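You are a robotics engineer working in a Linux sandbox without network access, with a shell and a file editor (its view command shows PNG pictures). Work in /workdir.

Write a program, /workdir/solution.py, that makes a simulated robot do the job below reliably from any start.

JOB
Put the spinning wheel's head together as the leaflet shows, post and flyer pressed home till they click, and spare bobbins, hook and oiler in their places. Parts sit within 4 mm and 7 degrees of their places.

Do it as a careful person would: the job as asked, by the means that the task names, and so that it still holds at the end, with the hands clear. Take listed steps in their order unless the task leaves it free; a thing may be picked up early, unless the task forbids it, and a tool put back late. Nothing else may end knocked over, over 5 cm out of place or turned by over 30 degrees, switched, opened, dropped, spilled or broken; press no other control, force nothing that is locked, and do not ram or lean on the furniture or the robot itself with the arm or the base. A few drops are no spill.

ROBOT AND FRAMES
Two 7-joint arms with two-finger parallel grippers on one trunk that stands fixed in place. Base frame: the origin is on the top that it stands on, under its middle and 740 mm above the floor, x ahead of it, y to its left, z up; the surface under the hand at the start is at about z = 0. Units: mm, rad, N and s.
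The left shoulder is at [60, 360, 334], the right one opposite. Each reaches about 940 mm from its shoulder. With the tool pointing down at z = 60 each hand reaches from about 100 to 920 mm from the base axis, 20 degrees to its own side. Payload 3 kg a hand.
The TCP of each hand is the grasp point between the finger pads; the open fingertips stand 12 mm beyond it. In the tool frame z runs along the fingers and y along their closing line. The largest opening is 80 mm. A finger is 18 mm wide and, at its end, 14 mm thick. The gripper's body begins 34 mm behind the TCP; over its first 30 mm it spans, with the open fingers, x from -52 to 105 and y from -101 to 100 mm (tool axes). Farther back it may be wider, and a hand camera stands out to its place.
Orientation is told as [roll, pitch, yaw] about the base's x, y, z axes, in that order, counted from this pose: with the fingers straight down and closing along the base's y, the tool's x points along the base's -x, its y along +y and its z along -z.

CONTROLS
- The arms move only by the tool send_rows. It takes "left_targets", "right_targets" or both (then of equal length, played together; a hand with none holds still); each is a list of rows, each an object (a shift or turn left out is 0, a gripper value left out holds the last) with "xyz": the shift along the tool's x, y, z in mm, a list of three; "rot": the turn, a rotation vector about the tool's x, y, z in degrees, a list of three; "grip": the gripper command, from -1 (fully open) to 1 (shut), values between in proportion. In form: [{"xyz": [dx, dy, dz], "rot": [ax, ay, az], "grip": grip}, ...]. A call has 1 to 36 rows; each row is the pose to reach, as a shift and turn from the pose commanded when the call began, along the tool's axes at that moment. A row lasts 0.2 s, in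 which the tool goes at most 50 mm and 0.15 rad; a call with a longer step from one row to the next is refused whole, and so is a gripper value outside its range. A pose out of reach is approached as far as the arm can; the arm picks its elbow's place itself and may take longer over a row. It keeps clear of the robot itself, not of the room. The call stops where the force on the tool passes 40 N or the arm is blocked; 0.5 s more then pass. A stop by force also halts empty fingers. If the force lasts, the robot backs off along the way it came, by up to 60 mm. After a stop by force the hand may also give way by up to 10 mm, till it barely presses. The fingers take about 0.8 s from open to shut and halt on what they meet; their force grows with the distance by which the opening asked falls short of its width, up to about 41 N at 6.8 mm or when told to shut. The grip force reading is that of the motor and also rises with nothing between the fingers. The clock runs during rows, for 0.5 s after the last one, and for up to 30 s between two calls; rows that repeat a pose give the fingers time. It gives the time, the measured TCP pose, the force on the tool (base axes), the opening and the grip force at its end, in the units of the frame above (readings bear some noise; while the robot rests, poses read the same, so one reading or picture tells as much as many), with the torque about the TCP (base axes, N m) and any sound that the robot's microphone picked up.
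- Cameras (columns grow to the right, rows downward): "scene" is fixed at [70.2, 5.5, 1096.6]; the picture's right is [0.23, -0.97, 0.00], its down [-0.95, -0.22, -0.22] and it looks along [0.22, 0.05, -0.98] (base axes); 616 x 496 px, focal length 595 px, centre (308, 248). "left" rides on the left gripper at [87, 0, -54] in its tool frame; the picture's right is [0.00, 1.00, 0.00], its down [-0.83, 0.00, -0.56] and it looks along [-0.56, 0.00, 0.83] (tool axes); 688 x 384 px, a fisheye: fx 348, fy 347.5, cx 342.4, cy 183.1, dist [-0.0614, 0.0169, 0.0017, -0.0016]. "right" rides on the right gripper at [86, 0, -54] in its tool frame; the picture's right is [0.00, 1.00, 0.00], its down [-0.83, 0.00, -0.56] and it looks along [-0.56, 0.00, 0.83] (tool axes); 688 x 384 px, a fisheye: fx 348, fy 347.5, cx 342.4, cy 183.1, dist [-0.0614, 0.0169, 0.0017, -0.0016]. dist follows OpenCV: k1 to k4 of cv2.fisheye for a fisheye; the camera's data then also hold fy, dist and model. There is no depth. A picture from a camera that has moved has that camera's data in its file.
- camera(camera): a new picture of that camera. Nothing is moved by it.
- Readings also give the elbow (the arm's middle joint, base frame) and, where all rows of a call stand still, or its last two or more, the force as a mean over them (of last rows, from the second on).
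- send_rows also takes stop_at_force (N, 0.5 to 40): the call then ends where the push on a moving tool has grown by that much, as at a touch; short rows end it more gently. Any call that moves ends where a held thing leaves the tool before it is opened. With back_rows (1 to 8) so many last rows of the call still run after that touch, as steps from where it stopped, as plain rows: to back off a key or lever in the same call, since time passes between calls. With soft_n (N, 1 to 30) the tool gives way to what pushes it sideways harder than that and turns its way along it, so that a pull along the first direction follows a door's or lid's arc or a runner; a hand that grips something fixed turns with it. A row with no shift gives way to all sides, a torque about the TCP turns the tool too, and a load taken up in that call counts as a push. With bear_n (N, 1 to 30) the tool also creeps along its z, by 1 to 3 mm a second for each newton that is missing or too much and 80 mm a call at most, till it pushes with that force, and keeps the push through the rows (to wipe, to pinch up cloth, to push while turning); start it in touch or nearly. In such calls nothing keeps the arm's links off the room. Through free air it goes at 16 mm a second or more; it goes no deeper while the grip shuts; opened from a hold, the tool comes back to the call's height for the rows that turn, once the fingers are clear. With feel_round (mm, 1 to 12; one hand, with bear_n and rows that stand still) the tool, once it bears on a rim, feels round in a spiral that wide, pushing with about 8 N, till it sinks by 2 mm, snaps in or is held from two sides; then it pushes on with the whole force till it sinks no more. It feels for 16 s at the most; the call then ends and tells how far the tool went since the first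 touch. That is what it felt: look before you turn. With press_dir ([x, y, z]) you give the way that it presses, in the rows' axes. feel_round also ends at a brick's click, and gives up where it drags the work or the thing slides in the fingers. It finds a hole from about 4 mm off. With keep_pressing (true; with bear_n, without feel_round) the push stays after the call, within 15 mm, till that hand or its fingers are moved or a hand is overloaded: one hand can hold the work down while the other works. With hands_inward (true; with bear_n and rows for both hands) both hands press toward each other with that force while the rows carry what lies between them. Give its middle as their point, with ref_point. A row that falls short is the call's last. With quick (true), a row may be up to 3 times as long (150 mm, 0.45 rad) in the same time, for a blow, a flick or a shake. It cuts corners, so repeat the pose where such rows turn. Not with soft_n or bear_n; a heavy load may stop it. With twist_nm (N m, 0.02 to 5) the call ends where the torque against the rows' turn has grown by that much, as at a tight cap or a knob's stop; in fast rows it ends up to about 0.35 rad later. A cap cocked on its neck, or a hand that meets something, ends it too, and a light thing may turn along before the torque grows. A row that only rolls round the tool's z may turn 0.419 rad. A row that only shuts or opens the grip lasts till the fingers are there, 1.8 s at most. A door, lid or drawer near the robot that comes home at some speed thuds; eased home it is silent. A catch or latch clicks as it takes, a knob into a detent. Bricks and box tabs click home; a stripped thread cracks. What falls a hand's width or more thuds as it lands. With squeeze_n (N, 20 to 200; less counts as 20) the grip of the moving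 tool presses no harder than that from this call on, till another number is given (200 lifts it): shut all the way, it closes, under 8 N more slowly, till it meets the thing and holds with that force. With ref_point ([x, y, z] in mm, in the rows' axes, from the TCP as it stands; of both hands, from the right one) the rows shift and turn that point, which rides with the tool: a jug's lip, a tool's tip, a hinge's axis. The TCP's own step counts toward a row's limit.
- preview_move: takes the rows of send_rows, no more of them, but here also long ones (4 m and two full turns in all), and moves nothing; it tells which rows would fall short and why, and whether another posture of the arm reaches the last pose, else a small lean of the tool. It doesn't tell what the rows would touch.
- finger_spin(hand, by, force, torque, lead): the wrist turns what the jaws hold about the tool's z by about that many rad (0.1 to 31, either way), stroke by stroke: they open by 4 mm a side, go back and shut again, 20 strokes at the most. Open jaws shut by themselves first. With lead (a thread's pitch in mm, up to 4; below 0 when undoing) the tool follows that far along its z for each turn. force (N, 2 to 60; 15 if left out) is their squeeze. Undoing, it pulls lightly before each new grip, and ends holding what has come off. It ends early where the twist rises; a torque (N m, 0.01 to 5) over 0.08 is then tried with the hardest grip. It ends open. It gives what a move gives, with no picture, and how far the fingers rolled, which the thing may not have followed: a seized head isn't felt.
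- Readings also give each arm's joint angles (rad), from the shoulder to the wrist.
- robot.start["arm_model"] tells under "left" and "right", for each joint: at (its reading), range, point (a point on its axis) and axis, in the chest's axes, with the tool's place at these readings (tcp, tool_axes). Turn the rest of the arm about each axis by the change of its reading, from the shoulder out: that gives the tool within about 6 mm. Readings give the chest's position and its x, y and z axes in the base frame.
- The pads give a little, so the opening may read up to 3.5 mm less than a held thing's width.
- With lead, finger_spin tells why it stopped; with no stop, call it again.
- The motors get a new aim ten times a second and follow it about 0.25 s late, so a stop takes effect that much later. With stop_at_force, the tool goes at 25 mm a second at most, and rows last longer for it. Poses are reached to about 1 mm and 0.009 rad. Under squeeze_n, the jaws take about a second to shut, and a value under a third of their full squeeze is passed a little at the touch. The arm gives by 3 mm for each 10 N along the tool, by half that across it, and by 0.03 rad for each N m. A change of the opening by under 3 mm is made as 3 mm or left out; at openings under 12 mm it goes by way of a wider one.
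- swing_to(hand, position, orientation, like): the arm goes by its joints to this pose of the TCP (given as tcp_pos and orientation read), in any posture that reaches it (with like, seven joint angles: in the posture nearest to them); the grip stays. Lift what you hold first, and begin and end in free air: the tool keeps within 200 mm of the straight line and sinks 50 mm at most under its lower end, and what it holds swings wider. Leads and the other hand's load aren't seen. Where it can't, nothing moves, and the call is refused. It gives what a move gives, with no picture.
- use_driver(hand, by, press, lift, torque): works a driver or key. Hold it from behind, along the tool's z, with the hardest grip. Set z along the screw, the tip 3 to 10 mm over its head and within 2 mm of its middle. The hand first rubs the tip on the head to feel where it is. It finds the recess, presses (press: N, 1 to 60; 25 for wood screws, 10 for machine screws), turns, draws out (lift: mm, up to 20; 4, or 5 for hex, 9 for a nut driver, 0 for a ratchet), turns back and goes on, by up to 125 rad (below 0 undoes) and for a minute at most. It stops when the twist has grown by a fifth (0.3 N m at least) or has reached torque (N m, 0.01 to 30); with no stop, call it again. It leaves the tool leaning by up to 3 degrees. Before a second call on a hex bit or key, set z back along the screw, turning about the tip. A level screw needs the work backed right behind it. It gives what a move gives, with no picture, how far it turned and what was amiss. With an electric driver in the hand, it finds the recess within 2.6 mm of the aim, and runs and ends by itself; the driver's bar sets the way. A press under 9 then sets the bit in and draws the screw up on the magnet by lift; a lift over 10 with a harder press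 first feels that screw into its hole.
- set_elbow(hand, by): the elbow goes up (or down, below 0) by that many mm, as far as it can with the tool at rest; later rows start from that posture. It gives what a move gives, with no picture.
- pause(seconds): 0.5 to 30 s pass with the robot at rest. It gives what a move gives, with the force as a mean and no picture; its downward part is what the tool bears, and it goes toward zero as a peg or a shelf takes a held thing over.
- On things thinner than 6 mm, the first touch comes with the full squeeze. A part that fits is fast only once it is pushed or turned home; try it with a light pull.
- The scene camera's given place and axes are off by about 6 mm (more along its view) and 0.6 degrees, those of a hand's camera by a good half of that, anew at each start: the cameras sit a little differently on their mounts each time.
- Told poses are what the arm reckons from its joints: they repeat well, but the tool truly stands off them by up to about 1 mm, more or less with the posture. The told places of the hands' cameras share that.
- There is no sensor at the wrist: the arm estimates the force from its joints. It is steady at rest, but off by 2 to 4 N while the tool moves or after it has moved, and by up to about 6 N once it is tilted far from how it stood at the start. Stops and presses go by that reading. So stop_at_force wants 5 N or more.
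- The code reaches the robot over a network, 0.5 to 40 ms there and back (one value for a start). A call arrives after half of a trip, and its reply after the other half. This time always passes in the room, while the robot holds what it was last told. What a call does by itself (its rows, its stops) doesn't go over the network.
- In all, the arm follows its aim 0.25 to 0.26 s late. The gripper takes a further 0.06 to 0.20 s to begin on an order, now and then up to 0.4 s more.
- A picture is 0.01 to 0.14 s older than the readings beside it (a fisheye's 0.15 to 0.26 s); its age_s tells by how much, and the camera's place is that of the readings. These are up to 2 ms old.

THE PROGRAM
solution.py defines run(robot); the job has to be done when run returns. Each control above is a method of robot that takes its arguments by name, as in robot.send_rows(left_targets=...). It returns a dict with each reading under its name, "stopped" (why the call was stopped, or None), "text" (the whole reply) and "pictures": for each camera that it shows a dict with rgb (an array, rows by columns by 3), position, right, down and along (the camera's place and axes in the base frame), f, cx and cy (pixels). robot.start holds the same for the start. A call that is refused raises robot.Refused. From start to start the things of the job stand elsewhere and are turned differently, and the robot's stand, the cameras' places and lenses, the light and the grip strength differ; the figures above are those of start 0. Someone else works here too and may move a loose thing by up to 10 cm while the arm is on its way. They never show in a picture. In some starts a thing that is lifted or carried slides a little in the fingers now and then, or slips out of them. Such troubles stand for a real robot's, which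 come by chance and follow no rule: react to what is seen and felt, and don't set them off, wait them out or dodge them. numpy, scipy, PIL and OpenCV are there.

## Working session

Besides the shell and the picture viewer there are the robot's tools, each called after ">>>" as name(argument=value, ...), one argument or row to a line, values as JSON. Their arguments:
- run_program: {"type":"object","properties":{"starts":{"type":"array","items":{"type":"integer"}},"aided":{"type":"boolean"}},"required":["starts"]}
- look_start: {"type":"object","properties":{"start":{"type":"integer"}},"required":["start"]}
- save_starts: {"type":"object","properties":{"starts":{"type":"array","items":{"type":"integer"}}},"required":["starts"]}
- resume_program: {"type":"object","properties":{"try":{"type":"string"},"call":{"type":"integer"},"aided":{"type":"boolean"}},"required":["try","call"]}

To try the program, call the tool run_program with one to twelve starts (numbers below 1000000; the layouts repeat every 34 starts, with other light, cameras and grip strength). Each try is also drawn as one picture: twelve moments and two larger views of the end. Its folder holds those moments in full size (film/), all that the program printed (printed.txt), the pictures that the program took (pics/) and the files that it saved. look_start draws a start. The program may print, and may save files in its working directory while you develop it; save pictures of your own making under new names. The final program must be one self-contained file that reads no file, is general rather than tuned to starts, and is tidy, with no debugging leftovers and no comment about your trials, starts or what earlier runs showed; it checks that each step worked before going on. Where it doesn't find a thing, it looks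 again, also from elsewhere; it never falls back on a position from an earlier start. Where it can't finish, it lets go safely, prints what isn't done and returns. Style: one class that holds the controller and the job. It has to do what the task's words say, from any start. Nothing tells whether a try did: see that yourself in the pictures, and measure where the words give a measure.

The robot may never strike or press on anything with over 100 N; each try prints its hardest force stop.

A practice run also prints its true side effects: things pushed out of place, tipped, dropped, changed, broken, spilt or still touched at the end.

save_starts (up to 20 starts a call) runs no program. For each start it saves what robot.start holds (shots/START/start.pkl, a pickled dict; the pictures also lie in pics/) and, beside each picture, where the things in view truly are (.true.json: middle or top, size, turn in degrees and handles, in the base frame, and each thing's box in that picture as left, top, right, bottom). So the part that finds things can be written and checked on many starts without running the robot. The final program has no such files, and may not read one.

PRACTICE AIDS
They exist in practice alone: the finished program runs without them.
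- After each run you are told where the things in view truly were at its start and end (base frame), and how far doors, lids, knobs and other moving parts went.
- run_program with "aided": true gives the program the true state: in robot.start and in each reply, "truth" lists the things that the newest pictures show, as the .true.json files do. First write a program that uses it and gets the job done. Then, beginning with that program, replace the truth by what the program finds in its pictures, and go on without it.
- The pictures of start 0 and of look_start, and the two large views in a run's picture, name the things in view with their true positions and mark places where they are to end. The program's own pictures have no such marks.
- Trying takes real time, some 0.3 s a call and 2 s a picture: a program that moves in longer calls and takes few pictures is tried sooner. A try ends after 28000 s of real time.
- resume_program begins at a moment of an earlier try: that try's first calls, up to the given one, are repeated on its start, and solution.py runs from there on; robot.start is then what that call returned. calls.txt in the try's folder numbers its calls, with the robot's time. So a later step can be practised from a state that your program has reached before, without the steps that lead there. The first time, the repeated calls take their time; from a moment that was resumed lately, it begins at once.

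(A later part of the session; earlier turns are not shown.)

```bash
cd /workdir/my; cat src/3_vision.py src/4_arm.py
```

```text
# ---------------------------------------------------------------- pictures

Outline = namedtuple('Outline', 'points outward along run weight')

# A tint is the logarithm of green over red and of blue over green, less that of the table.
# Each stuff has a range from matt to shiny, and a tolerance.
TABLE_TINT = -0.46, -0.87
TINTS = {'table': ((-0.04, -0.25), (0.03, 0.1), 0.03), 'beech': ((0.11, 0.2), (0.2, 0.4), 0.035),
         'mahogany': ((-0.35, 0.05), (-0.08, 0.6), 0.06), 'red': ((-1.3, 0.65), (-0.55, 0.45), 0.13),
         'green': ((1.05, -0.2), (0.7, 0.1), 0.13), 'blue': ((0.45, 0.75), (0.7, 1.05), 0.08),
         'yellow': ((0.12, -0.4), (0.21, -0.05), 0.045), 'brass': ((0.02, -0.3), (0.2, 0.0), 0.05),
         'steel': ((0.22, 0.45), (0.42, 0.8), 0.06), 'black': ((0.15, 0.35), (0.3, 0.7), 0.06),
         'paper': ((0.35, 0.68), (0.42, 0.83), 0.06)}


def sought(names, model, pose, sigma, axes, hand=None):
    """A model to be matched, and how many mm and degrees it may be off along some axes; if held, in the tool's frame."""
    return SimpleNamespace(names=names, model=model, pose=pose, hand=hand, axes=axes, focus=None,
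                           sigma=np.r_[sigma[:3], np.radians(sigma[3:])])


def read_picture(picture):
    """A picture with its lens and its told pose."""
    left, _, right = np.linalg.svd(np.array([picture['right'], picture['down'], picture['along']], float).T)
    told = shift(*picture['position'])
    told[:3, :3] = left @ right
    return SimpleNamespace(
        rgb=picture['rgb'], image=cv2.GaussianBlur(picture['rgb'].astype(np.float32), (0, 0), 0.7), told=told,
        focal=np.array([picture['f'], picture.get('fy', picture['f'])]),
        centre=np.array([picture['cx'], picture['cy']], float),
        lens=np.array(picture['dist']) if picture.get('model') == 'fisheye' else None)


def tints(rgb):
    return np.diff(np.log(cv2.GaussianBlur(rgb.astype(np.float32), (0, 0), 1.0) + 8), axis=2)


def table_tint(rgb):
    """The tint of the table, which is the most common one near its usual value."""
    values, tint = tints(rgb)[::4, ::4].reshape(-1, 2), np.array(TABLE_TINT)
    for width in (0.07, 0.05, 0.04, 0.03, 0.03, 0.03):
        weights = np.exp(-0.5 * np.sum(((values - tint) / (width, 3 * width)) ** 2, 1)) + 1e-9
        tint = np.average(values, 0, weights)
    return tint.astype(np.float32)


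def likeness(tint, stuff):
    """From 0 to 1, how much tints look like a stuff."""
    matt, shiny, tolerance = TINTS[stuff]
    scale = np.float32([tolerance, 3 * tolerance])
    off, way = (tint - np.float32(matt)) / scale, np.float32(np.subtract(shiny, matt)) / scale
    off = off - np.clip(off @ way / (way @ way), 0, 1)[..., None] * way
    return np.exp(-0.5 * np.sum(off * off, -1))


def bend(lens, theta):
    t2 = theta * theta
    return theta * (1 + t2 * (lens[0] + t2 * (lens[1] + t2 * (lens[2] + t2 * lens[3]))))


def project(view, seen):
    """Pixels of points that are given in the camera's axes."""
    r = np.hypot(seen[..., 0], seen[..., 1]) + 1e-9
    if view.lens is None:
        scale = 1 / np.maximum(seen[..., 2], 1e-3)
    else:
        scale = bend(view.lens, np.minimum(np.arctan2(r, seen[..., 2]), 1.4)) / r
    return seen[..., :2] * scale[..., None] * view.focal + view.centre


def in_picture(view, pixels, border=3):
    rows, columns = view.image.shape[:2]
    inside = (pixels > border).all(-1) & (pixels[..., 0] < columns - 1 - border) & (pixels[..., 1] < rows - 1 - border)
    if view.lens is not None:
        inside &= np.linalg.norm(pixels - view.centre, axis=-1) < 345 - border
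    return inside


def sample(image, pixels):
    """Values of an image at any array of pixel positions."""
    flat = pixels.reshape(-1, 2).astype(np.float32)
    padded = np.zeros(((len(flat) // 1024 + 1) * 1024, 2), np.float32)
    padded[:len(flat)] = flat
    values = cv2.remap(image, padded.reshape(-1, 1024, 2), None, cv2.INTER_LINEAR, borderMode=cv2.BORDER_REPLICATE)
    return values.reshape(len(padded), -1)[:len(flat)].reshape(pixels.shape[:-1] + image.shape[2:])


def perimeter(half, is_round, corner, step):
    """Runs of points and outward normals round a circle or a rectangle."""
    def arc(centre, radius, start, sweep):
        count = max(int(radius * sweep / step), 4)
        a = start + (np.arange(count) + 0.5) * sweep / count
        normals = np.c_[np.cos(a), np.sin(a), np.zeros(count)]
        return centre + radius * normals, normals

    if is_round:
        return [arc(np.zeros(3), half[0], 0, 2 * np.pi)]
    runs = []
    for quarter, (normal, side) in enumerate(((X, Y), (Y, -X), (-X, -Y), (-Y, X))):
        reach, length = np.abs(normal[:2]) @ half[:2], np.abs(side[:2]) @ half[:2] - max(corner, 1)
        s = np.linspace(-length, length, max(int(2 * length / step), 3))[:, None]
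        runs.append((normal * reach + s * side, np.tile(normal, (len(s), 1))))
        if corner:
            runs.append(arc(normal * (reach - corner) + side * length, corner, quarter * np.pi / 2, np.pi / 2))
    return runs


def outline(model, eye, step):
    """Points along the edges that a model shows to an eye, both in the model's frame."""
    runs = []

    def edge(at, e, points, first, second, fillet, is_hole=False):
        along = np.cross(first, second)
        sight = e - points
        facing = (np.sum(first * sight, 1) > 0).astype(int) + (np.sum(second * sight, 1) > 0)
        outward = unit(np.cross(along, sight))
        outward *= np.where(np.sum(outward * (first + second), 1) < 0, -1, 1)[:, None]
        bulge = np.where((facing == 2)[:, None], unit(first + second), outward)
        weight = np.where(facing == 0, 0, np.where((facing == 1) | is_hole, 1, 0.4))
        if is_hole:
            weight = weight * (e[2] > 0)
        keep(at, points + fillet * (bulge - first - second), outward, along, weight)

    def keep(at, points, outward, along, weight):
        runs.append((carry(at, points), outward @ at[:3, :3].T, along @ at[:3, :3].T,
                     np.full(len(points), len(runs)), weight))

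    for s in model.solids:
        e = spot(inverse(s.pose), eye)
        for end in (-1, 1):
            half = np.array([s.top, s.top]) if s.round and end > 0 else s.half
            for points, normals in perimeter(half, s.round, s.corner, step):
                edge(s.pose, e, points + end * s.half[2] * Z, np.tile(end * Z, (len(points), 1)), normals, s.fillet)
        length = max(s.half[2] - s.fillet - 0.5, 0.5)
        z = np.linspace(-length, length, max(int(2 * length / step), 3))[:, None]
        ones = np.ones_like(z)
        if s.round:
            slope, middle = (s.top - s.half[0]) / (2 * s.half[2]), (s.top + s.half[0]) / 2
            ratio = (middle + slope * e[2]) / max(np.hypot(e[0], e[1]), 1e-6)
            for a in np.arctan2(e[1], e[0]) + np.array([-1, 1]) * np.arccos(ratio) if abs(ratio) < 1 else ():
                radial = np.array([np.cos(a), np.sin(a), 0])
                keep(s.pose, (middle + slope * z) * radial + z * Z, ones * unit(radial - slope * Z),
                     ones * unit(Z + slope * radial), ones[:, 0])
        elif not s.corner:
            for a, b in ((1, 1), (1, -1), (-1, 1), (-1, -1)):
                edge(s.pose, e, s.half * (a, b, 0) + z * Z, ones * a * X, ones * b * Y, s.fillet)
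    for rim in model.rims:
        e = spot(inverse(rim.pose), eye)
        for points, normals in perimeter(rim.half, rim.round, 0, step):
            edge(rim.pose, e, points, np.tile(Z, (len(points), 1)), -normals, 0, True)
    whole = Outline(*(np.concatenate(column) for column in zip(*runs)))
    return Outline(*(column[whole.weight > 0] for column in whole))


def drawn(view, seen, outward, along):
    """Pixels and unit normals of an outline that is given in the camera's axes."""
    pixels = project(view, seen)
    tangent = project(view, seen + 0.1 * along) - pixels
    normals = unit(np.stack([tangent[..., 1], -tangent[..., 0]], -1))
    side = np.sum(normals * (project(view, seen + 0.1 * outward) - pixels), -1)
    return pixels, normals * np.where(side < 0, -1, 1)[..., None]


def edge_profiles(view, pixels, normals, run, reach):
    """Contrast across each outline point, every half pixel; a change of hue counts more than one of light."""
    offsets = np.arange(-reach - 1.5, reach + 1.6, 0.5)
    colours = sample(view.image, pixels[:, None] + offsets[:, None] * normals[:, None])
    total, count = colours.copy(), np.ones((len(run), 1, 1), np.float32)
    for k in (1, 2, 3):
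        linked = ((run[k:] == run[:-k]) & (np.linalg.norm(pixels[k:] - pixels[:-k], axis=1) < 3 * k))[:, None, None]
        total[k:] += linked * colours[:-k]
        total[:-k] += linked * colours[k:]
        count[k:] += linked
        count[:-k] += linked
    colours = total / count
    change, mean = (colours[:, 4:] - colours[:, :-4]), colours.mean(1, keepdims=True)
    light = np.sum(change * unit(mean), -1)
    hue = np.maximum(np.sum(change ** 2, -1) - light ** 2, 0)
    return offsets[2:-2], np.sqrt(light ** 2 + 5 * hue) / (np.linalg.norm(mean, axis=-1) + 40)


def nearest_edges(view, pixels, normals, run, reach):
    """How far along its normal each outline point is from an edge in the picture, and how clear that edge is."""
    offsets, contrast = edge_profiles(view, pixels, normals, run, reach)
    before, here, after = contrast[:, :-2], contrast[:, 1:-1], contrast[:, 2:]
    offsets = offsets[1:-1]
    clear = np.where((here >= before) & (here > after), here ** 2 / (here ** 2 + 0.07 ** 2), 0)
    best = np.argmax(clear * np.exp(-0.7 * (offsets / reach) ** 2), 1)
    rows = np.arange(len(best))
    a, b, c = before[rows, best], here[rows, best], after[rows, best]
    return offsets[best] + 0.25 * (a - c) / np.minimum(a - 2 * b + c, -1e-6) * (clear[rows, best] > 0), clear[rows, best]


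def silhouettes(view, eye, placed):
    """The pixels that some solids cover, each list of them at its pose."""
    mask = np.zeros(view.image.shape[:2], np.uint8)
    for T, solids in placed:
        for s in solids:
            ring = np.vstack([points for points, _ in perimeter(s.half, s.round, 0, s.half[:2].max() / 4)])
            seen = carry(inverse(eye) @ T @ s.pose, np.vstack([ring + z * s.half[2] * Z for z in np.linspace(-1, 1, 5)]))
            seen = seen[seen[:, 2] > 0.2 * np.linalg.norm(seen, axis=1)]
            if len(seen):
                cv2.fillConvexPoly(mask, cv2.convexHull(project(view, seen).round().astype(np.int32)), 1)
    return cv2.dilate(mask, np.ones((3, 3))) > 0


def template(model, T, cell):
    """Points just within a resting model and just beside it, by stuff and height; those beside it weigh against."""
    solids = pack([(T, model.solids)])
    reach = np.abs(solids.axes) @ solids.half[..., None]
    low, high = (solids.centre - reach[..., 0]).min(0), (solids.centre + reach[..., 0]).max(0)
    flat = np.stack(np.meshgrid(*(np.arange(low[i] - 4 * cell, high[i] + 4 * cell, cell / 2) for i in (0, 1))), -1).reshape(-1, 2)
    heights = np.arange(high[2] - 3, 0, -max(high[2] / 7, 8)) if high[2] > 8 else [high[2] / 2]
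    stuffs = np.array([s.stuff for s in model.solids])
    layers, covered = [], np.zeros(len(flat), bool)
    for z in heights:
        gaps = distances(solids, np.c_[flat, np.full(len(flat), z)])
        for stuff in np.unique(stuffs):
            gap = gaps[:, stuffs == stuff].min(1)
            within, beside = (gap < 0.5) & ~covered, (gap > 0.7 * cell) & (gap < 3 * cell) & ~covered
            if within.any() and beside.any():
                share = np.sqrt(within.sum())
                weights = share * (within / within.sum() - beside / beside.sum())
                layers.append((stuff, z, flat[within | beside], weights[within | beside]))
        covered |= gaps.min(1) < -3
    total = sum(weights[weights > 0].sum() for *_, weights in layers)
    return [(stuff, z, points, weights / total) for stuff, z, points, weights in layers]


def chart(area, cell):
    """The x and y of a grid over an area."""
    return np.dstack(np.meshgrid(*(np.arange(*span, cell, dtype=np.float32) for span in area), indexing='ij'))


def around(points, margin):
    """The area about some points."""
    return tuple(zip(points.min(0)[:2] - margin - 20, points.max(0)[:2] + margin + 20))
# ---------------------------------------------------------------- the arms

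HANDS = 'left', 'right'
POINTING_DOWN = np.diag([-1.0, 1.0, -1.0])
CAMERA_MOUNT = frame((86.6, 0, -53.9), (-0.5624, 0, 0.8269), Y)

# Link lengths (along, offset, twist in quarter turns) and how each arm counts its joints.
LINKS = (0, 0, 0), (0, 0, -1), (0, 316, 1), (82.5, 0, 1), (-82.5, 384, -1), (0, 0, 1), (88, 207, 1)
JOINT_SIGN = {'left': np.array([-1, 1, -1, -1, -1, -1, -1.0]), 'right': np.array([1, 1, 1, -1, 1, -1, 1.0])}
JOINT_ZERO = np.array([0, 0, 0, 0, 0, np.pi, np.pi])

# Balls (link, x, y, z, radius) that cover the right arm from the shoulder to the wrist; the left is its mirror image.
ARM_BALLS = np.array([
    (0, 0, -65, 0, 60), (0, 0, -25, -60, 60), (0, 0, 0, -120, 60), (0, 0, 0, -170, 60),
    (1, 0, 0, 25, 58), (1, 0, 0, 70, 58), (1, 0, -65, 30, 58), (1, 0, -120, 0, 58), (1, 0, -170, 0, 58),
    (2, 0, 0, -110, 60), (2, 20, 10, -60, 56), (2, 82, 55, 0, 56), (2, 82, 20, 0, 56),
    (3, 0, 0, 20, 56), (3, 0, 0, 55, 56), (3, -45, 35, 25, 56), (3, -82, 70, 0, 58), (3, -82, 110, 0, 58),
    (4, 0, 0, -225, 58), (4, 0, 45, -180, 48), (4, 0, 80, -135, 34), (4, 0, 85, -95, 36), (4, 0, 85, -55, 40),
    (4, 0, 75, 0, 54), (4, 0, 45, 0, 54),
    (5, 0, 0, 0, 52), (5, 45, 10, 0, 52), (5, 88, 35, 0, 48), (5, 88, -10, 0, 48),
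    (6, 0, 0, -160, 47), (6, 0, 0, -135, 47),
    (6, 40, 40, -128, 24), (6, 40, -40, -128, 24), (6, -40, 40, -128, 24), (6, -40, -40, -128, 24)], float)
ARM_LINK = ARM_BALLS[:, 0].astype(int)
MIRROR = {'left': np.where(ARM_LINK[:, None] % 2, (1, 1, -1), (1, -1, 1)), 'right': 1}

HAND_BODY = [box((-21, 21), (-103, 103), (-110, -34), 'robot'), box((-54, -21), (-15, 15), (-82, -43), 'black')]
CAMERA_BODY = [box((73, 104), (-14, 14), (-85, -52), 'black'), box((21, 73), (-8, 8), (-98, -73), 'black')]
HAND_BALLS = np.array(
    [(x, y, -40, 6) for x in (-15, 15) for y in np.linspace(-97, 97, 19)]
    + [(x, y, z, 7) for x in (-15, 15) for y in (-96, 96) for z in (-54, -70)]
    + [(0, y, z, r) for y in np.linspace(-80, 80, 9) for z, r in ((-55, 22), (-88, 27))]
    + [(x, y, z, 5) for x in (-49, -34) for y in (-10, 10) for z in (-48, -62, -77)] + [(-40, 0, -60, 16)]
    + [(x, y, z, 4.5) for x, z in ((75.5, -62.5), (84, -57), (92.5, -52), (98, -59.5), (103, -67.5)) for y in (-10, 0, 10)]
    + [(89, 0, -69, 16), (68, 0, -79, 9), (50, 0, -86, 9), (32, 0, -92, 12)], float)

HAND_HULL = np.array([(0, y, -70, 42) for y in (-68, -23, 23, 68)] + [(0, y, -8, 24) for y in (-40, 0, 40)]
                     + [(94, 0, -65, 24), (-36, 0, -62, 26)], float)

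# The table, the wall behind it, the camera's mast and the arms' feet.
ROOM = ([box((-70, 800), (-3000, 3000), (-100, 0), 'table'), box((745, 900), (-3000, 3000), (-100, 2000), 'wall'),
         rod(0, 75, 50, 'robot'), box((-110, 78), (-30, 30), (70, 105), 'robot'),
         rod(0, 900, 20, 'robot', at=shift(z=95) @ turn(Y, -12))]
        + [rod(0, 300, 60, 'robot', at=shift(60, y)) for y in (-360, 360)]
        + [rod(0, 130, 76, 'robot', at=shift(60, y)) for y in (-360, 360)]
        + [box((-98, 60), (y - 97, y + 97), (0, 110), 'robot') for y in (-360, 360)])
TRUNK = pack([(np.eye(4), ROOM[2:])])


def finger_balls(width):
    section = (3.2, 9, 3), (7, 9, 3), (11, 9, 3), (3.2, 2, 3), (11, 2, 3), (3.2, -4, 3), (11, -4, 3), \
        (14, -11, 4.5), (18, -18, 5), (20, -27, 6.5)
    return np.array([(x * (max(r + 5, 9.2) - r), side * (width / 2 + y), z, r)
                     for side in (-1, 1) for x in (-1, 0, 1) for y, z, r in section])


def finger_solids(width):
    solids = []
    for side in (np.eye(4), turn(Z, 180)):
        at = side @ shift(y=width / 2)
        solids += [box((-9, 9), (0, 9), (-6, 12), 'black', at=at), box((-9, 9), (9, 14), (-6, 12), 'robot', at=at),
                   box((-11, 11), (-6, 6), (-12, 10), 'robot', at=at @ shift(0, 15, -11) @ turn(X, 32)),
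                   box((-11, 11), (12, 27), (-36, -17), 'robot', at=at)]
    return solids


def link_poses(arm, joints):
    """The poses (n, 7, 4, 4) of an arm's links; the last is the tool's."""
    q = np.atleast_2d(joints) * arm.sign + JOINT_ZERO
    cos, sin = np.cos(q)[..., None], np.sin(q)[..., None]
    x, y, z, p = (np.tile(v, (len(q), 1)) for v in (X, Y, Z, arm.shoulder))
    poses = np.zeros((len(q), 7, 4, 4))
    poses[..., 3, 3] = 1
    for i, (along, offset, quarter) in enumerate(LINKS):
        if quarter:
            y, z = quarter * z, -quarter * y
        p = p + along * x + offset * z
        x, y = cos[:, i] * x + sin[:, i] * y, cos[:, i] * y - sin[:, i] * x
        poses[:, i, :3] = np.stack([x, y, z, p], -1)
    return poses


def postures(arm, tools, count=72):
    """All joint sets (n, k, 7) that reach the tool poses, and each one's room to its limits."""
    def dot(a, b):
        return np.sum(a * b, -1)

    last = np.linspace(arm.low[6], arm.high[6], count + 2)[1:-1] * arm.sign[6] + JOINT_ZERO[6]
    tx, ty, tz, tp = (tools[:, None, :3, i] for i in range(4))
    x6 = np.cos(last)[:, None] * tx - np.sin(last)[:, None] * ty
    wrist = tp - 207 * tz - 88 * x6 - arm.shoulder
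    a, b = 384 * 316 - 82.5 ** 2, 82.5 * 700
    sets = []
    with np.errstate(invalid='ignore'):
        q4 = -np.arctan2(b, a) - np.arccos((dot(wrist, wrist) - 316 ** 2 - 384 ** 2 - 2 * 82.5 ** 2) / (2 * np.hypot(a, b)))
        c4, s4 = np.cos(q4)[..., None], np.sin(q4)[..., None]
        across, along = 316 * s4 + 82.5 * c4 - 82.5, 316 * c4 - 82.5 * s4 + 384
        wx, wy = dot(wrist, x6), dot(wrist, -tz)
        for wrist_side in (1, -1):
            q6 = np.arctan2(wx, wy) + wrist_side * np.arccos(along[..., 0] / np.hypot(wx, wy))
            c6, s6 = np.cos(q6)[..., None], np.sin(q6)[..., None]
            y4, x5 = s6 * x6 - c6 * tz, c6 * x6 + s6 * tz
            x4 = (wrist - along * y4) / across
            q5 = np.arctan2(-dot(x5, np.cross(x4, y4)), dot(x5, x4))
            x3, z3 = c4 * x4 - s4 * y4, s4 * x4 + c4 * y4
            for lean in (1, -1):
                q2, q1 = lean * np.arccos(z3[..., 2]), np.arctan2(lean * z3[..., 1], lean * z3[..., 0])
                ahead = x3[..., 0] * np.cos(q1) + x3[..., 1] * np.sin(q1)
                q3 = np.arctan2(x3[..., 1] * np.cos(q1) - x3[..., 0] * np.sin(q1), ahead * np.cos(q2) - x3[..., 2] * np.sin(q2))
                sets.append(np.stack([q1, q2, q3, q4, q5, q6, np.broadcast_to(last, q1.shape)], -1))
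    middle = (arm.low + arm.high) / 2
    joints = ((np.concatenate(sets, 1) - JOINT_ZERO) * arm.sign - middle + np.pi) % (2 * np.pi) - np.pi + middle
    room = np.minimum(joints - arm.low, arm.high - joints).min(-1)
    return joints, np.nan_to_num(room, nan=-1.0)


def apart(a, b):
    """How far two postures are from each other."""
    return np.linalg.norm((a - b) * (1.0, 1.0, 0.8, 0.8, 0.4, 0.4, 0.25), axis=-1)


def strain(arm, joints):
    """How awkward postures are: near a limit, stretched out, or with the elbow far round."""
    room = np.minimum(joints - arm.low, arm.high - joints)
    return (np.sum(np.maximum(0.45 - room, 0) ** 2, -1) * 12 + 6 * np.maximum(1.2 - joints[..., 3], 0) ** 2
            + 0.15 * joints[..., 2] ** 2 + 0.12 * joints[..., 4] ** 2 + 0.1 * joints[..., 0] ** 2)


def jacobian(arm, links):
    """How the tool moves with each joint; a turn counts as the way of a point 300 mm out."""
    axes = links[..., :3, 2] * arm.sign[:, None]
    return np.swapaxes(np.concatenate([np.cross(axes, links[..., 6:, :3, 3] - links[..., :3, 3]), 300 * axes], -1), -1, -2)


def follow(arm, joints, tools):
    """The joint sets by which an arm runs through tool poses with least motion, or None."""
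    q, path = np.array(joints, float), []
    for goal in tools:
        for _ in range(8):
            links = link_poses(arm, q)[0]
            error = np.r_[goal[:3, 3] - links[6, :3, 3],
                          300 * Rotation.from_matrix(goal[:3, :3] @ links[6, :3, :3].T).as_rotvec()]
            if np.abs(error).max() < 0.3:
                break
            J = jacobian(arm, links)
            q = q + np.clip(J.T @ np.linalg.solve(J @ J.T + 25 * np.eye(6), error), -0.3, 0.3)
        else:
            return None
        path.append(q)


def relax(arm, joints):
    """The least awkward posture near the given one that holds the tool in the same pose."""
    tool = link_poses(arm, joints)[:, 6]
    q, room = (a[0] for a in postures(arm, tool, 500))
    near = (room > 0.02) & (np.abs(q - joints).max(1) < 0.3)
    return q[near][np.argmin(strain(arm, q[near]))] if near.any() else joints


def arm_balls(hand, links):
    """Centres (n, m, 3) of an arm's balls, from its link poses."""
    at = links[:, ARM_LINK]
    return np.einsum('nmij,mj->nmi', at[..., :3, :3], ARM_BALLS[:, 1:4] * MIRROR[hand]) + at[..., :3, 3]


def ball_gaps(centres, radii, others, other_radii):
    """Least gap between two sets of balls, for each of n postures."""
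    spans = np.linalg.norm(centres[:, :, None] - others[:, None], axis=-1)
    return (spans - radii[:, None] - other_radii).min((1, 2))


def shortened(chain, advance):
    """A chain of postures without its first one and without those that can be skipped."""
    way = []
    while len(chain) > 1:
        chain = chain[next(k for k in range(len(chain) - 1, 0, -1) if k == 1 or advance(chain[0], chain[k]) is chain[k]):]
        way.append(chain[0])
    return way


def subdivide(poses, step=15.0, degrees=5.0):
    """Poses in short steps along straight lines through the given ones, the first left out."""
    fine = []
    for A, B in zip(poses, poses[1:]):
        change = untwist(inverse(A) @ B)
        count = int(max(np.linalg.norm(change[:3]) / step, np.degrees(np.linalg.norm(change[3:])) / degrees)) + 1
        fine += [A @ twist(change * (i + 1) / count) for i in range(count)]
    return fine
```

```bash
cd /workdir/my; cat src/5_job.py
```

```text
# ---------------------------------------------------------------- the job

MOUNT_SIGMA = np.array([3, 3, 3, 0.006, 0.006, 0.006])
TOOL_SIGMA = np.array([0.4, 0.4, 0.4, 0.0008, 0.0008, 0.0008])
TABLE = (0, 730), (-1000, 1200)
SWEEP = (('left', 700, 180), ('left', 350, 180), ('left', 100, 0), ('left', 520, 0),
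         ('right', -420, 180), ('right', -60, 180), ('right', -250, 0))
SEEN, SURE = 0.3, 0.3
LEAD_IN = 28.0
FALLS = 0, 7, 14
PROBES = [[(0, 0)], [(0, 0)], 1.3 * ANY_ROLL[::4, :2, 0], 2.6 * ANY_ROLL[::2, :2, 0]]
RESTING = np.array([0.0, -0.5, -1.2, 2.05, -0.5, 1.4, -0.8])
TIGHTEST_ELBOW = 3.0

# A station is a path of tool poses, with the arm's posture at each of them.
Station = namedtuple('Station', 'arm path joints cost index')


class Setback(Exception):
    """A step did not work."""


class NoPlan(Setback):
    """A step could not be planned."""


class Job:
    def __init__(self, robot):
        self.robot = robot
        self.random = np.random.default_rng(0)
        self.mount = {camera: np.eye(4) for camera in HANDS + ('scene',)}
        self.table_tint = {}
        self.at = {}
        self.on = {}
        self.clicked = False
        self.setbacks = 0
        self.lost_at = np.array([350.0, 0, 0])
        self.keep_out = []
        self.top = TABLE
        self.first_base = None
        self.arms = {}
        for hand in HANDS:
            model = robot.start['arm_model'][hand]
            low, high = np.array(model['range']).T
            high[3] = min(high[3], TIGHTEST_ELBOW)
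            self.arms[hand] = SimpleNamespace(
                hand=hand, sign=JOINT_SIGN[hand], low=low, high=high, shoulder=np.add(model['point'][0], robot.start['chest position']),
                aim=None, load=None, hold=None, grip=None, way_out=[], watching=False)
        self.note(robot.start)

    # ------------------------------------------------------------ the controls

    def note(self, reply):
        """Take over the readings of a reply."""
        self.reply = reply
        self.clicked |= any(sound in str(reply.get('heard')) for sound in ('snap', 'click'))
        for hand, arm in self.arms.items():
            arm.tool = shift(*reply[hand + '_tcp_pos'])
            arm.tool[:3, :3] = Rotation.from_euler('xyz', reply[hand + '_orientation']).as_matrix() @ POINTING_DOWN
            arm.joints = np.array(reply[hand + '_joint angles'])
            arm.width = reply[hand + '_gripper_width']
            arm.force = np.array(reply.get(hand + '_mean force', reply[hand + '_wrist_force']))
            if arm.aim is None:
                arm.aim = arm.tool
        for arm in self.arms.values():
            dropped = f'({arm.hand} hand): the held thing left' in str(reply.get('stopped'))
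            if arm.load and (dropped or arm.width < max(arm.hold.width - 6, 0.4 * arm.hold.width)):
                name, arm.load, self.lost_at = arm.load, None, spot(arm.tool)
                for each in self.arms.values():
                    each.aim = each.tool
                raise Setback(f'the {name} slipped out of the fingers')

    def other(self, arm):
        return self.arms[HANDS[arm.hand == 'left']]

    def send(self, arm, poses, step=30.0, **options):
        """Run the tool along straight lines through the poses; tell why it stopped early, if it did."""
        poses = subdivide([arm.aim] + list(poses), step, 7.0)
        for i in range(0, len(poses), 35):
            changes = [untwist(inverse(arm.aim) @ T) for T in poses[i:i + 35]]
            rows = [{'xyz': c[:3].tolist(), 'rot': np.degrees(c[3:]).tolist()} for c in changes + changes[-1:]]
            self.note(self.robot.send_rows(**{arm.hand + '_targets': rows}, **options))
            arm.aim = poses[i:i + 35][-1]
            if self.reply['stopped'] or np.linalg.norm(spot(arm.aim) - spot(arm.tool)) > 16:
                arm.aim = arm.tool
                return self.reply['stopped'] or 'fell short'
        return None

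    def jaws(self, arm, width, **options):
        self.note(self.robot.send_rows(**{arm.hand + '_targets': [{'grip': 1 - width / 40}] * 2}, **options))

    def swing(self, arm, joints, halvings=2):
        """Go to a posture by the joints; a refused swing is tried in halves."""
        tool = link_poses(arm, joints)[0, 6]
        try:
            self.note(self.robot.swing_to(
                hand=arm.hand, position=spot(tool).tolist(), like=joints.tolist(),
                orientation=Rotation.from_matrix(tool[:3, :3] @ POINTING_DOWN).as_euler('xyz').tolist()))
        except self.robot.Refused:
            if not halvings:
                raise
            self.swing(arm, (arm.joints + joints) / 2, halvings - 1)
            self.swing(arm, joints, halvings - 1)
        arm.aim = arm.tool
        if self.reply['stopped'] or np.linalg.norm(spot(tool) - spot(arm.tool)) > 8:
            raise Setback(f'the {arm.hand} arm was stopped on its way')

    # ------------------------------------------------------------ keeping clear

    def obstacles(self, without=(), more=(), room=ROOM):
        things = [(T, MODELS[name].solids) for name, T in self.at.items() if name not in without]
        return pack([(np.eye(4), room + self.keep_out), *things, *more])

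    def tool_balls(self, width, load=None, grip=None):
        """Balls in the tool's frame that cover the hand and what it holds."""
        balls = [HAND_BALLS, finger_balls(width)]
        if load:
            held = fill(MODELS[load].solids, 9)
            balls.append(np.c_[carry(grip, held[:, :3]), held[:, 3]])
        return np.vstack(balls)

    def hull(self, arm, links, extra=np.zeros((0, 4))):
        """Coarse balls of a whole arm with its hand: centres for each posture, and radii."""
        hand = np.vstack([HAND_HULL, extra])
        return np.concatenate([arm_balls(arm.hand, links), carry(links[:, 6], hand[:, :3])], 1), np.r_[ARM_BALLS[:, 4], hand[:, 3]]

    def arm_gaps(self, arm, links, solids, partner=None, extra=np.zeros((0, 4))):
        """Least gap of an arm's links to the things, to itself and to the other arm in the postures `partner`."""
        centres, radii = self.hull(arm, links, extra)
        link = np.r_[ARM_LINK, np.full(len(radii) - len(ARM_LINK), 7)]
        moving, upper, lower = (link > 1) & (link < 7), link < 3, link > 4
        gaps = np.minimum(clearance(solids, centres[:, moving], radii[moving]),
                          ball_gaps(centres[:, upper], radii[upper], centres[:, lower], radii[lower]) - 8)
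        hand = np.vstack([HAND_BALLS[::2], finger_balls(30)[::7]])
        gaps = np.minimum(gaps, clearance(TRUNK, carry(links[:, 6], hand[:, :3]), hand[:, 3], 62) - max(22 - 7 * self.setbacks, 0))
        gaps = np.minimum(gaps, clearance(TRUNK, centres[:, moving & lower], radii[moving & lower], 52) - 12)
        forearm = (link == 4) & (np.r_[ARM_BALLS[:, 3], np.zeros(len(radii) - len(ARM_LINK))] < -100)
        gaps = np.minimum(gaps, 15 + ball_gaps(centres[:, forearm], radii[forearm], centres[:, link == 7], radii[link == 7]))
        if partner is not None:
            for others in self.hull(self.other(arm), link_poses(self.other(arm), partner))[0]:
                gaps = np.minimum(gaps, ball_gaps(centres, radii, others[None], radii[:len(others)]) - 27)
        return gaps

    def screen(self, arm, paths, costs, balls, solids, margin):
        """The costs of tool paths (n, k, 4, 4): endless where the hand would touch something or cannot reach."""
        costs = np.array(costs, float)
        for k in reversed(range(paths.shape[1])):
            live = np.flatnonzero(np.isfinite(costs))
            gap = clearance(solids, carry(paths[live, k], balls[:, :3]), balls[:, 3], margin + 10)
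            costs[live] += np.where(gap > margin, 3 / paths.shape[1] * (1 - (gap - margin) / 10) ** 2, np.inf)
        for k in {0, paths.shape[1] - 1}:
            live = np.flatnonzero(np.isfinite(costs))
            q, room = postures(arm, paths[live, k], 36)
            costs[live] += 0.15 * np.where(room > 0.04, strain(arm, q), np.inf).min(1)
        return costs

    def stations(self, arm, paths, costs, balls, solids, margin=2.0, partner=RESTING):
        """The clear and reachable ones among tool paths, the best first; after setbacks the order is shaken up."""
        costs = self.screen(arm, paths, costs, balls, solids, margin) + 0.7 * self.setbacks * self.random.random(len(paths))
        live, middle, rated = np.flatnonzero(np.isfinite(costs)), (2 * paths.shape[1]) // 3, []
        q, room = postures(arm, paths[live, middle])
        awkward = np.where(room > 0.06, strain(arm, q), np.inf)
        for _ in range(4 if len(paths) > 100 else 8):
            rows = np.flatnonzero(np.isfinite(awkward).any(1))
            if not len(rows):
                break
            index = np.argmin(awkward[rows], 1)
            trial = q[rows, index]
            gap = self.arm_gaps(arm, link_poses(arm, trial), solids, partner)
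            rating = (costs[live[rows]] + awkward[rows, index] + 2 * (1 - gap / 40) ** 2
                      + 0.2 * apart(trial, arm.joints))
            rated += [(rating[i], live[rows[i]], trial[i]) for i in np.flatnonzero(gap > 7)]
            awkward[rows] = np.where(np.abs(q[rows] - trial[:, None]).max(-1) < 0.3, np.inf, awkward[rows])
        done = []
        for cost, i, trial in sorted(rated, key=lambda r: r[0])[:30]:
            if all(i != k or (len(paths) < 8 and apart(trial, q) > 0.35) for k, q in done):
                joints = self.run_through(arm, paths[i], middle, trial, solids, partner)
                if joints is not None:
                    done.append((i, trial))
                    yield Station(arm, paths[i], joints, cost, i)

    def run_through(self, arm, path, middle, joints, solids, partner):
        """The postures in which an arm runs clear along a path, by way of the given one at its middle pose; or None."""
        for q in (relax(arm, joints), joints):
            legs = {middle: q[None]}
            for k in (*range(middle + 1, len(path)), *range(middle - 1, -1, -1)):
                last = k + np.sign(middle - k)
                legs[k] = follow(arm, legs[last][-1], subdivide(path[[last, k]], 25))
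                if legs[k] is None:
                    break
            else:
                if self.at_ease(arm, np.vstack(list(legs.values())), solids, partner):
                    return np.array([legs[k][-1] for k in range(len(path))])
        return None

    def at_ease(self, arm, way, solids, partner):
        """Whether postures keep off the joints' limits, off those in which the arm locks, and off the things."""
        links = link_poses(arm, way)
        return (np.minimum(way - arm.low, arm.high - way).min() > 0.04 and np.linalg.svd(jacobian(arm, links))[1].min() > 30
                and self.arm_gaps(arm, links, solids, partner).min() > 5)

    def passage(self, arm, ends, care):
        """A function that tells how far the way between two postures is clear; it asks for less room near a route's ends."""
        other, balls = self.other(arm), self.tool_balls(arm.width, arm.load, arm.grip)
        solids = self.obstacles(more=[(other.tool @ other.grip, MODELS[other.load].solids)] if other.load else [])
        extra = balls[len(HAND_BALLS) + len(finger_balls(0)):][::6] + (0, 0, 0, 8)

        def measure(joints):
            links = link_poses(arm, joints)
            centres = carry(links[:, 6], balls[:, :3])
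            return np.c_[clearance(solids, centres, balls[:, 3]), self.arm_gaps(arm, links, solids, other.joints, extra),
                         (centres[..., 2] - balls[:, 3]).min(1)], spot(links[:, 6])

        end_gaps, end_tips = measure(ends)

        def advance(a, b):
            marks = carry(link_poses(arm, np.linspace(a, b, 7))[:, 6], [(0, 0, -250), (110, 100, 0), (-110, -100, 0)])
            line = np.linspace(a, b, int(np.linalg.norm(np.diff(marks, axis=0), axis=-1).sum(0).max() / 16) + 3)
            for i in range(1, len(line), 12):
                gaps, tips = measure(line[i:i + 12])
                away = np.linalg.norm(tips[:, None] - end_tips, axis=-1)[..., None]
                needed = (end_gaps - (2, 2, 10) + care * away * (0.15, 0.05, 0.25)).min(1)
                clear = (gaps > np.minimum(needed, (12, 6, 20) + care * np.array((16, 12, 110)))).all(1)
                if not clear.all():
                    return line[i + np.argmin(clear) - 1]
            return b

        return advance

    def route(self, arm, goal):
        """Postures that lead clear of everything toward the goal, and whether they get there; a tree of them is grown from either end."""
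        ends = np.array([arm.joints, goal])
        trees = [[[end]] for end in ends]
        for trial in range(400):
            if trial % 100 == 0:
                advance = self.passage(arm, ends, 1 - trial / 350)
                if advance(arm.joints, goal) is goal:
                    return [goal], True
            side = trial % 2 if trial < 40 else int(self.random.random() * sum(map(len, trees)) < len(trees[0]))
            if trial < 8 or self.random.random() < 0.6:
                chain = trees[side][0 if trial < 8 else self.random.integers(len(trees[side]))]
                tool, stray = link_poses(arm, chain[-1])[0, 6], min(trial // 2 / 6, 1) * self.random.normal(0, (50, 50, 50, 0.2, 0.2, 0.3))
                way = follow(arm, chain[-1], subdivide([tool, shift(z=150 if trial < 8 else 60) @ tool @ twist(stray)], 80, 20))
                target = chain[-1] if way is None else way[-1] + self.random.normal(0, 0.04 * (trial > 8), 7)
            else:
                target = self.random.dirichlet((1, 1, 0.4)) @ [*ends, RESTING] + self.random.normal(0, 0.2 + trial / 500, 7)
                target[1] -= 0.3
                chain = min(trees[side], key=lambda chain: apart(chain[-1], target) + 0.2 * len(chain))
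            target = np.clip(target, arm.low + 0.06, arm.high - 0.06)
            node = advance(chain[-1], target)
            if apart(node, chain[-1]) > 0.06:
                chain = chain + [node if node is target else 0.8 * node + 0.2 * chain[-1]]
                trees[side].append(chain)
                for other in sorted(trees[1 - side], key=lambda other: apart(other[-1], node) - self.random.random())[:2]:
                    if advance(chain[-1], other[-1]) is other[-1]:
                        return shortened((chain + other[::-1])[::1 - 2 * side], advance), True
        return shortened(min(trees[0], key=lambda chain: apart(chain[-1], goal)), advance), False

    def travel(self, arm, way):
        """Swing through postures, in pieces that each keep the tool near a straight line."""
        for goal in way:
            start, arm.watching = arm.joints, False
            for count in range(1, 9):
                tips = spot(link_poses(arm, np.linspace(start, goal, 4 * count + 1))[:, 6])
                pieces = np.array([tips[4 * i:4 * i + 5] for i in range(count)])
                chords = np.linspace(pieces[:, 0], pieces[:, 4], 5, axis=1)
                sinks = pieces[:, [0, 4], 2].min(1) - pieces[..., 2].min(1)
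                if np.linalg.norm(pieces - chords, axis=-1).max() < 110 and sinks.max() < 30:
                    break
            for joints in np.linspace(start, goal, count + 1)[1:]:
                self.swing(arm, joints)

    def park(self, arm):
        """Take an arm as near to its resting posture as it can get; tell whether it got there."""
        way, arrives = self.route(arm, RESTING) if np.abs(arm.joints - RESTING).max() > 0.25 else ([], True)
        self.travel(arm, way)
        return arrives

    def make_room(self, arm):
        """Park an arm; where the other one bars its way, the two give way in turn."""
        for _ in range(3):
            if self.park(arm):
                return
            self.park(self.other(arm))

    def go(self, station, beside=False):
        """Bring an arm to the start of a station; the other arm makes room unless it works beside it."""
        arm, other = station.arm, self.other(station.arm)
        if not beside:
            way = np.vstack([np.linspace(arm.joints, station.joints[0], 8), station.joints])
            if ball_gaps(*self.hull(arm, link_poses(arm, way)), *self.hull(other, link_poses(other, other.joints))).min() < 90:
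                self.make_room(other)
        way, arrives = self.route(arm, station.joints[0])
        if not arrives and not beside and np.abs(other.joints - RESTING).max() > 0.25:
            self.make_room(other)
            way, arrives = self.route(arm, station.joints[0])
        try:
            self.travel(arm, way if arrives else [])
        except self.robot.Refused:
            return False
        return arrives

    def reach(self, stations, beside=False, width=None):
        """Go to the first of the stations that there is a way to, with the jaws at a width."""
        for station in islice(stations, 4):
            if width is not None and abs(station.arm.width - width) > 3:
                self.jaws(station.arm, width)
            if self.go(station, beside):
                return station
        raise NoPlan('there is no clear way there')
```

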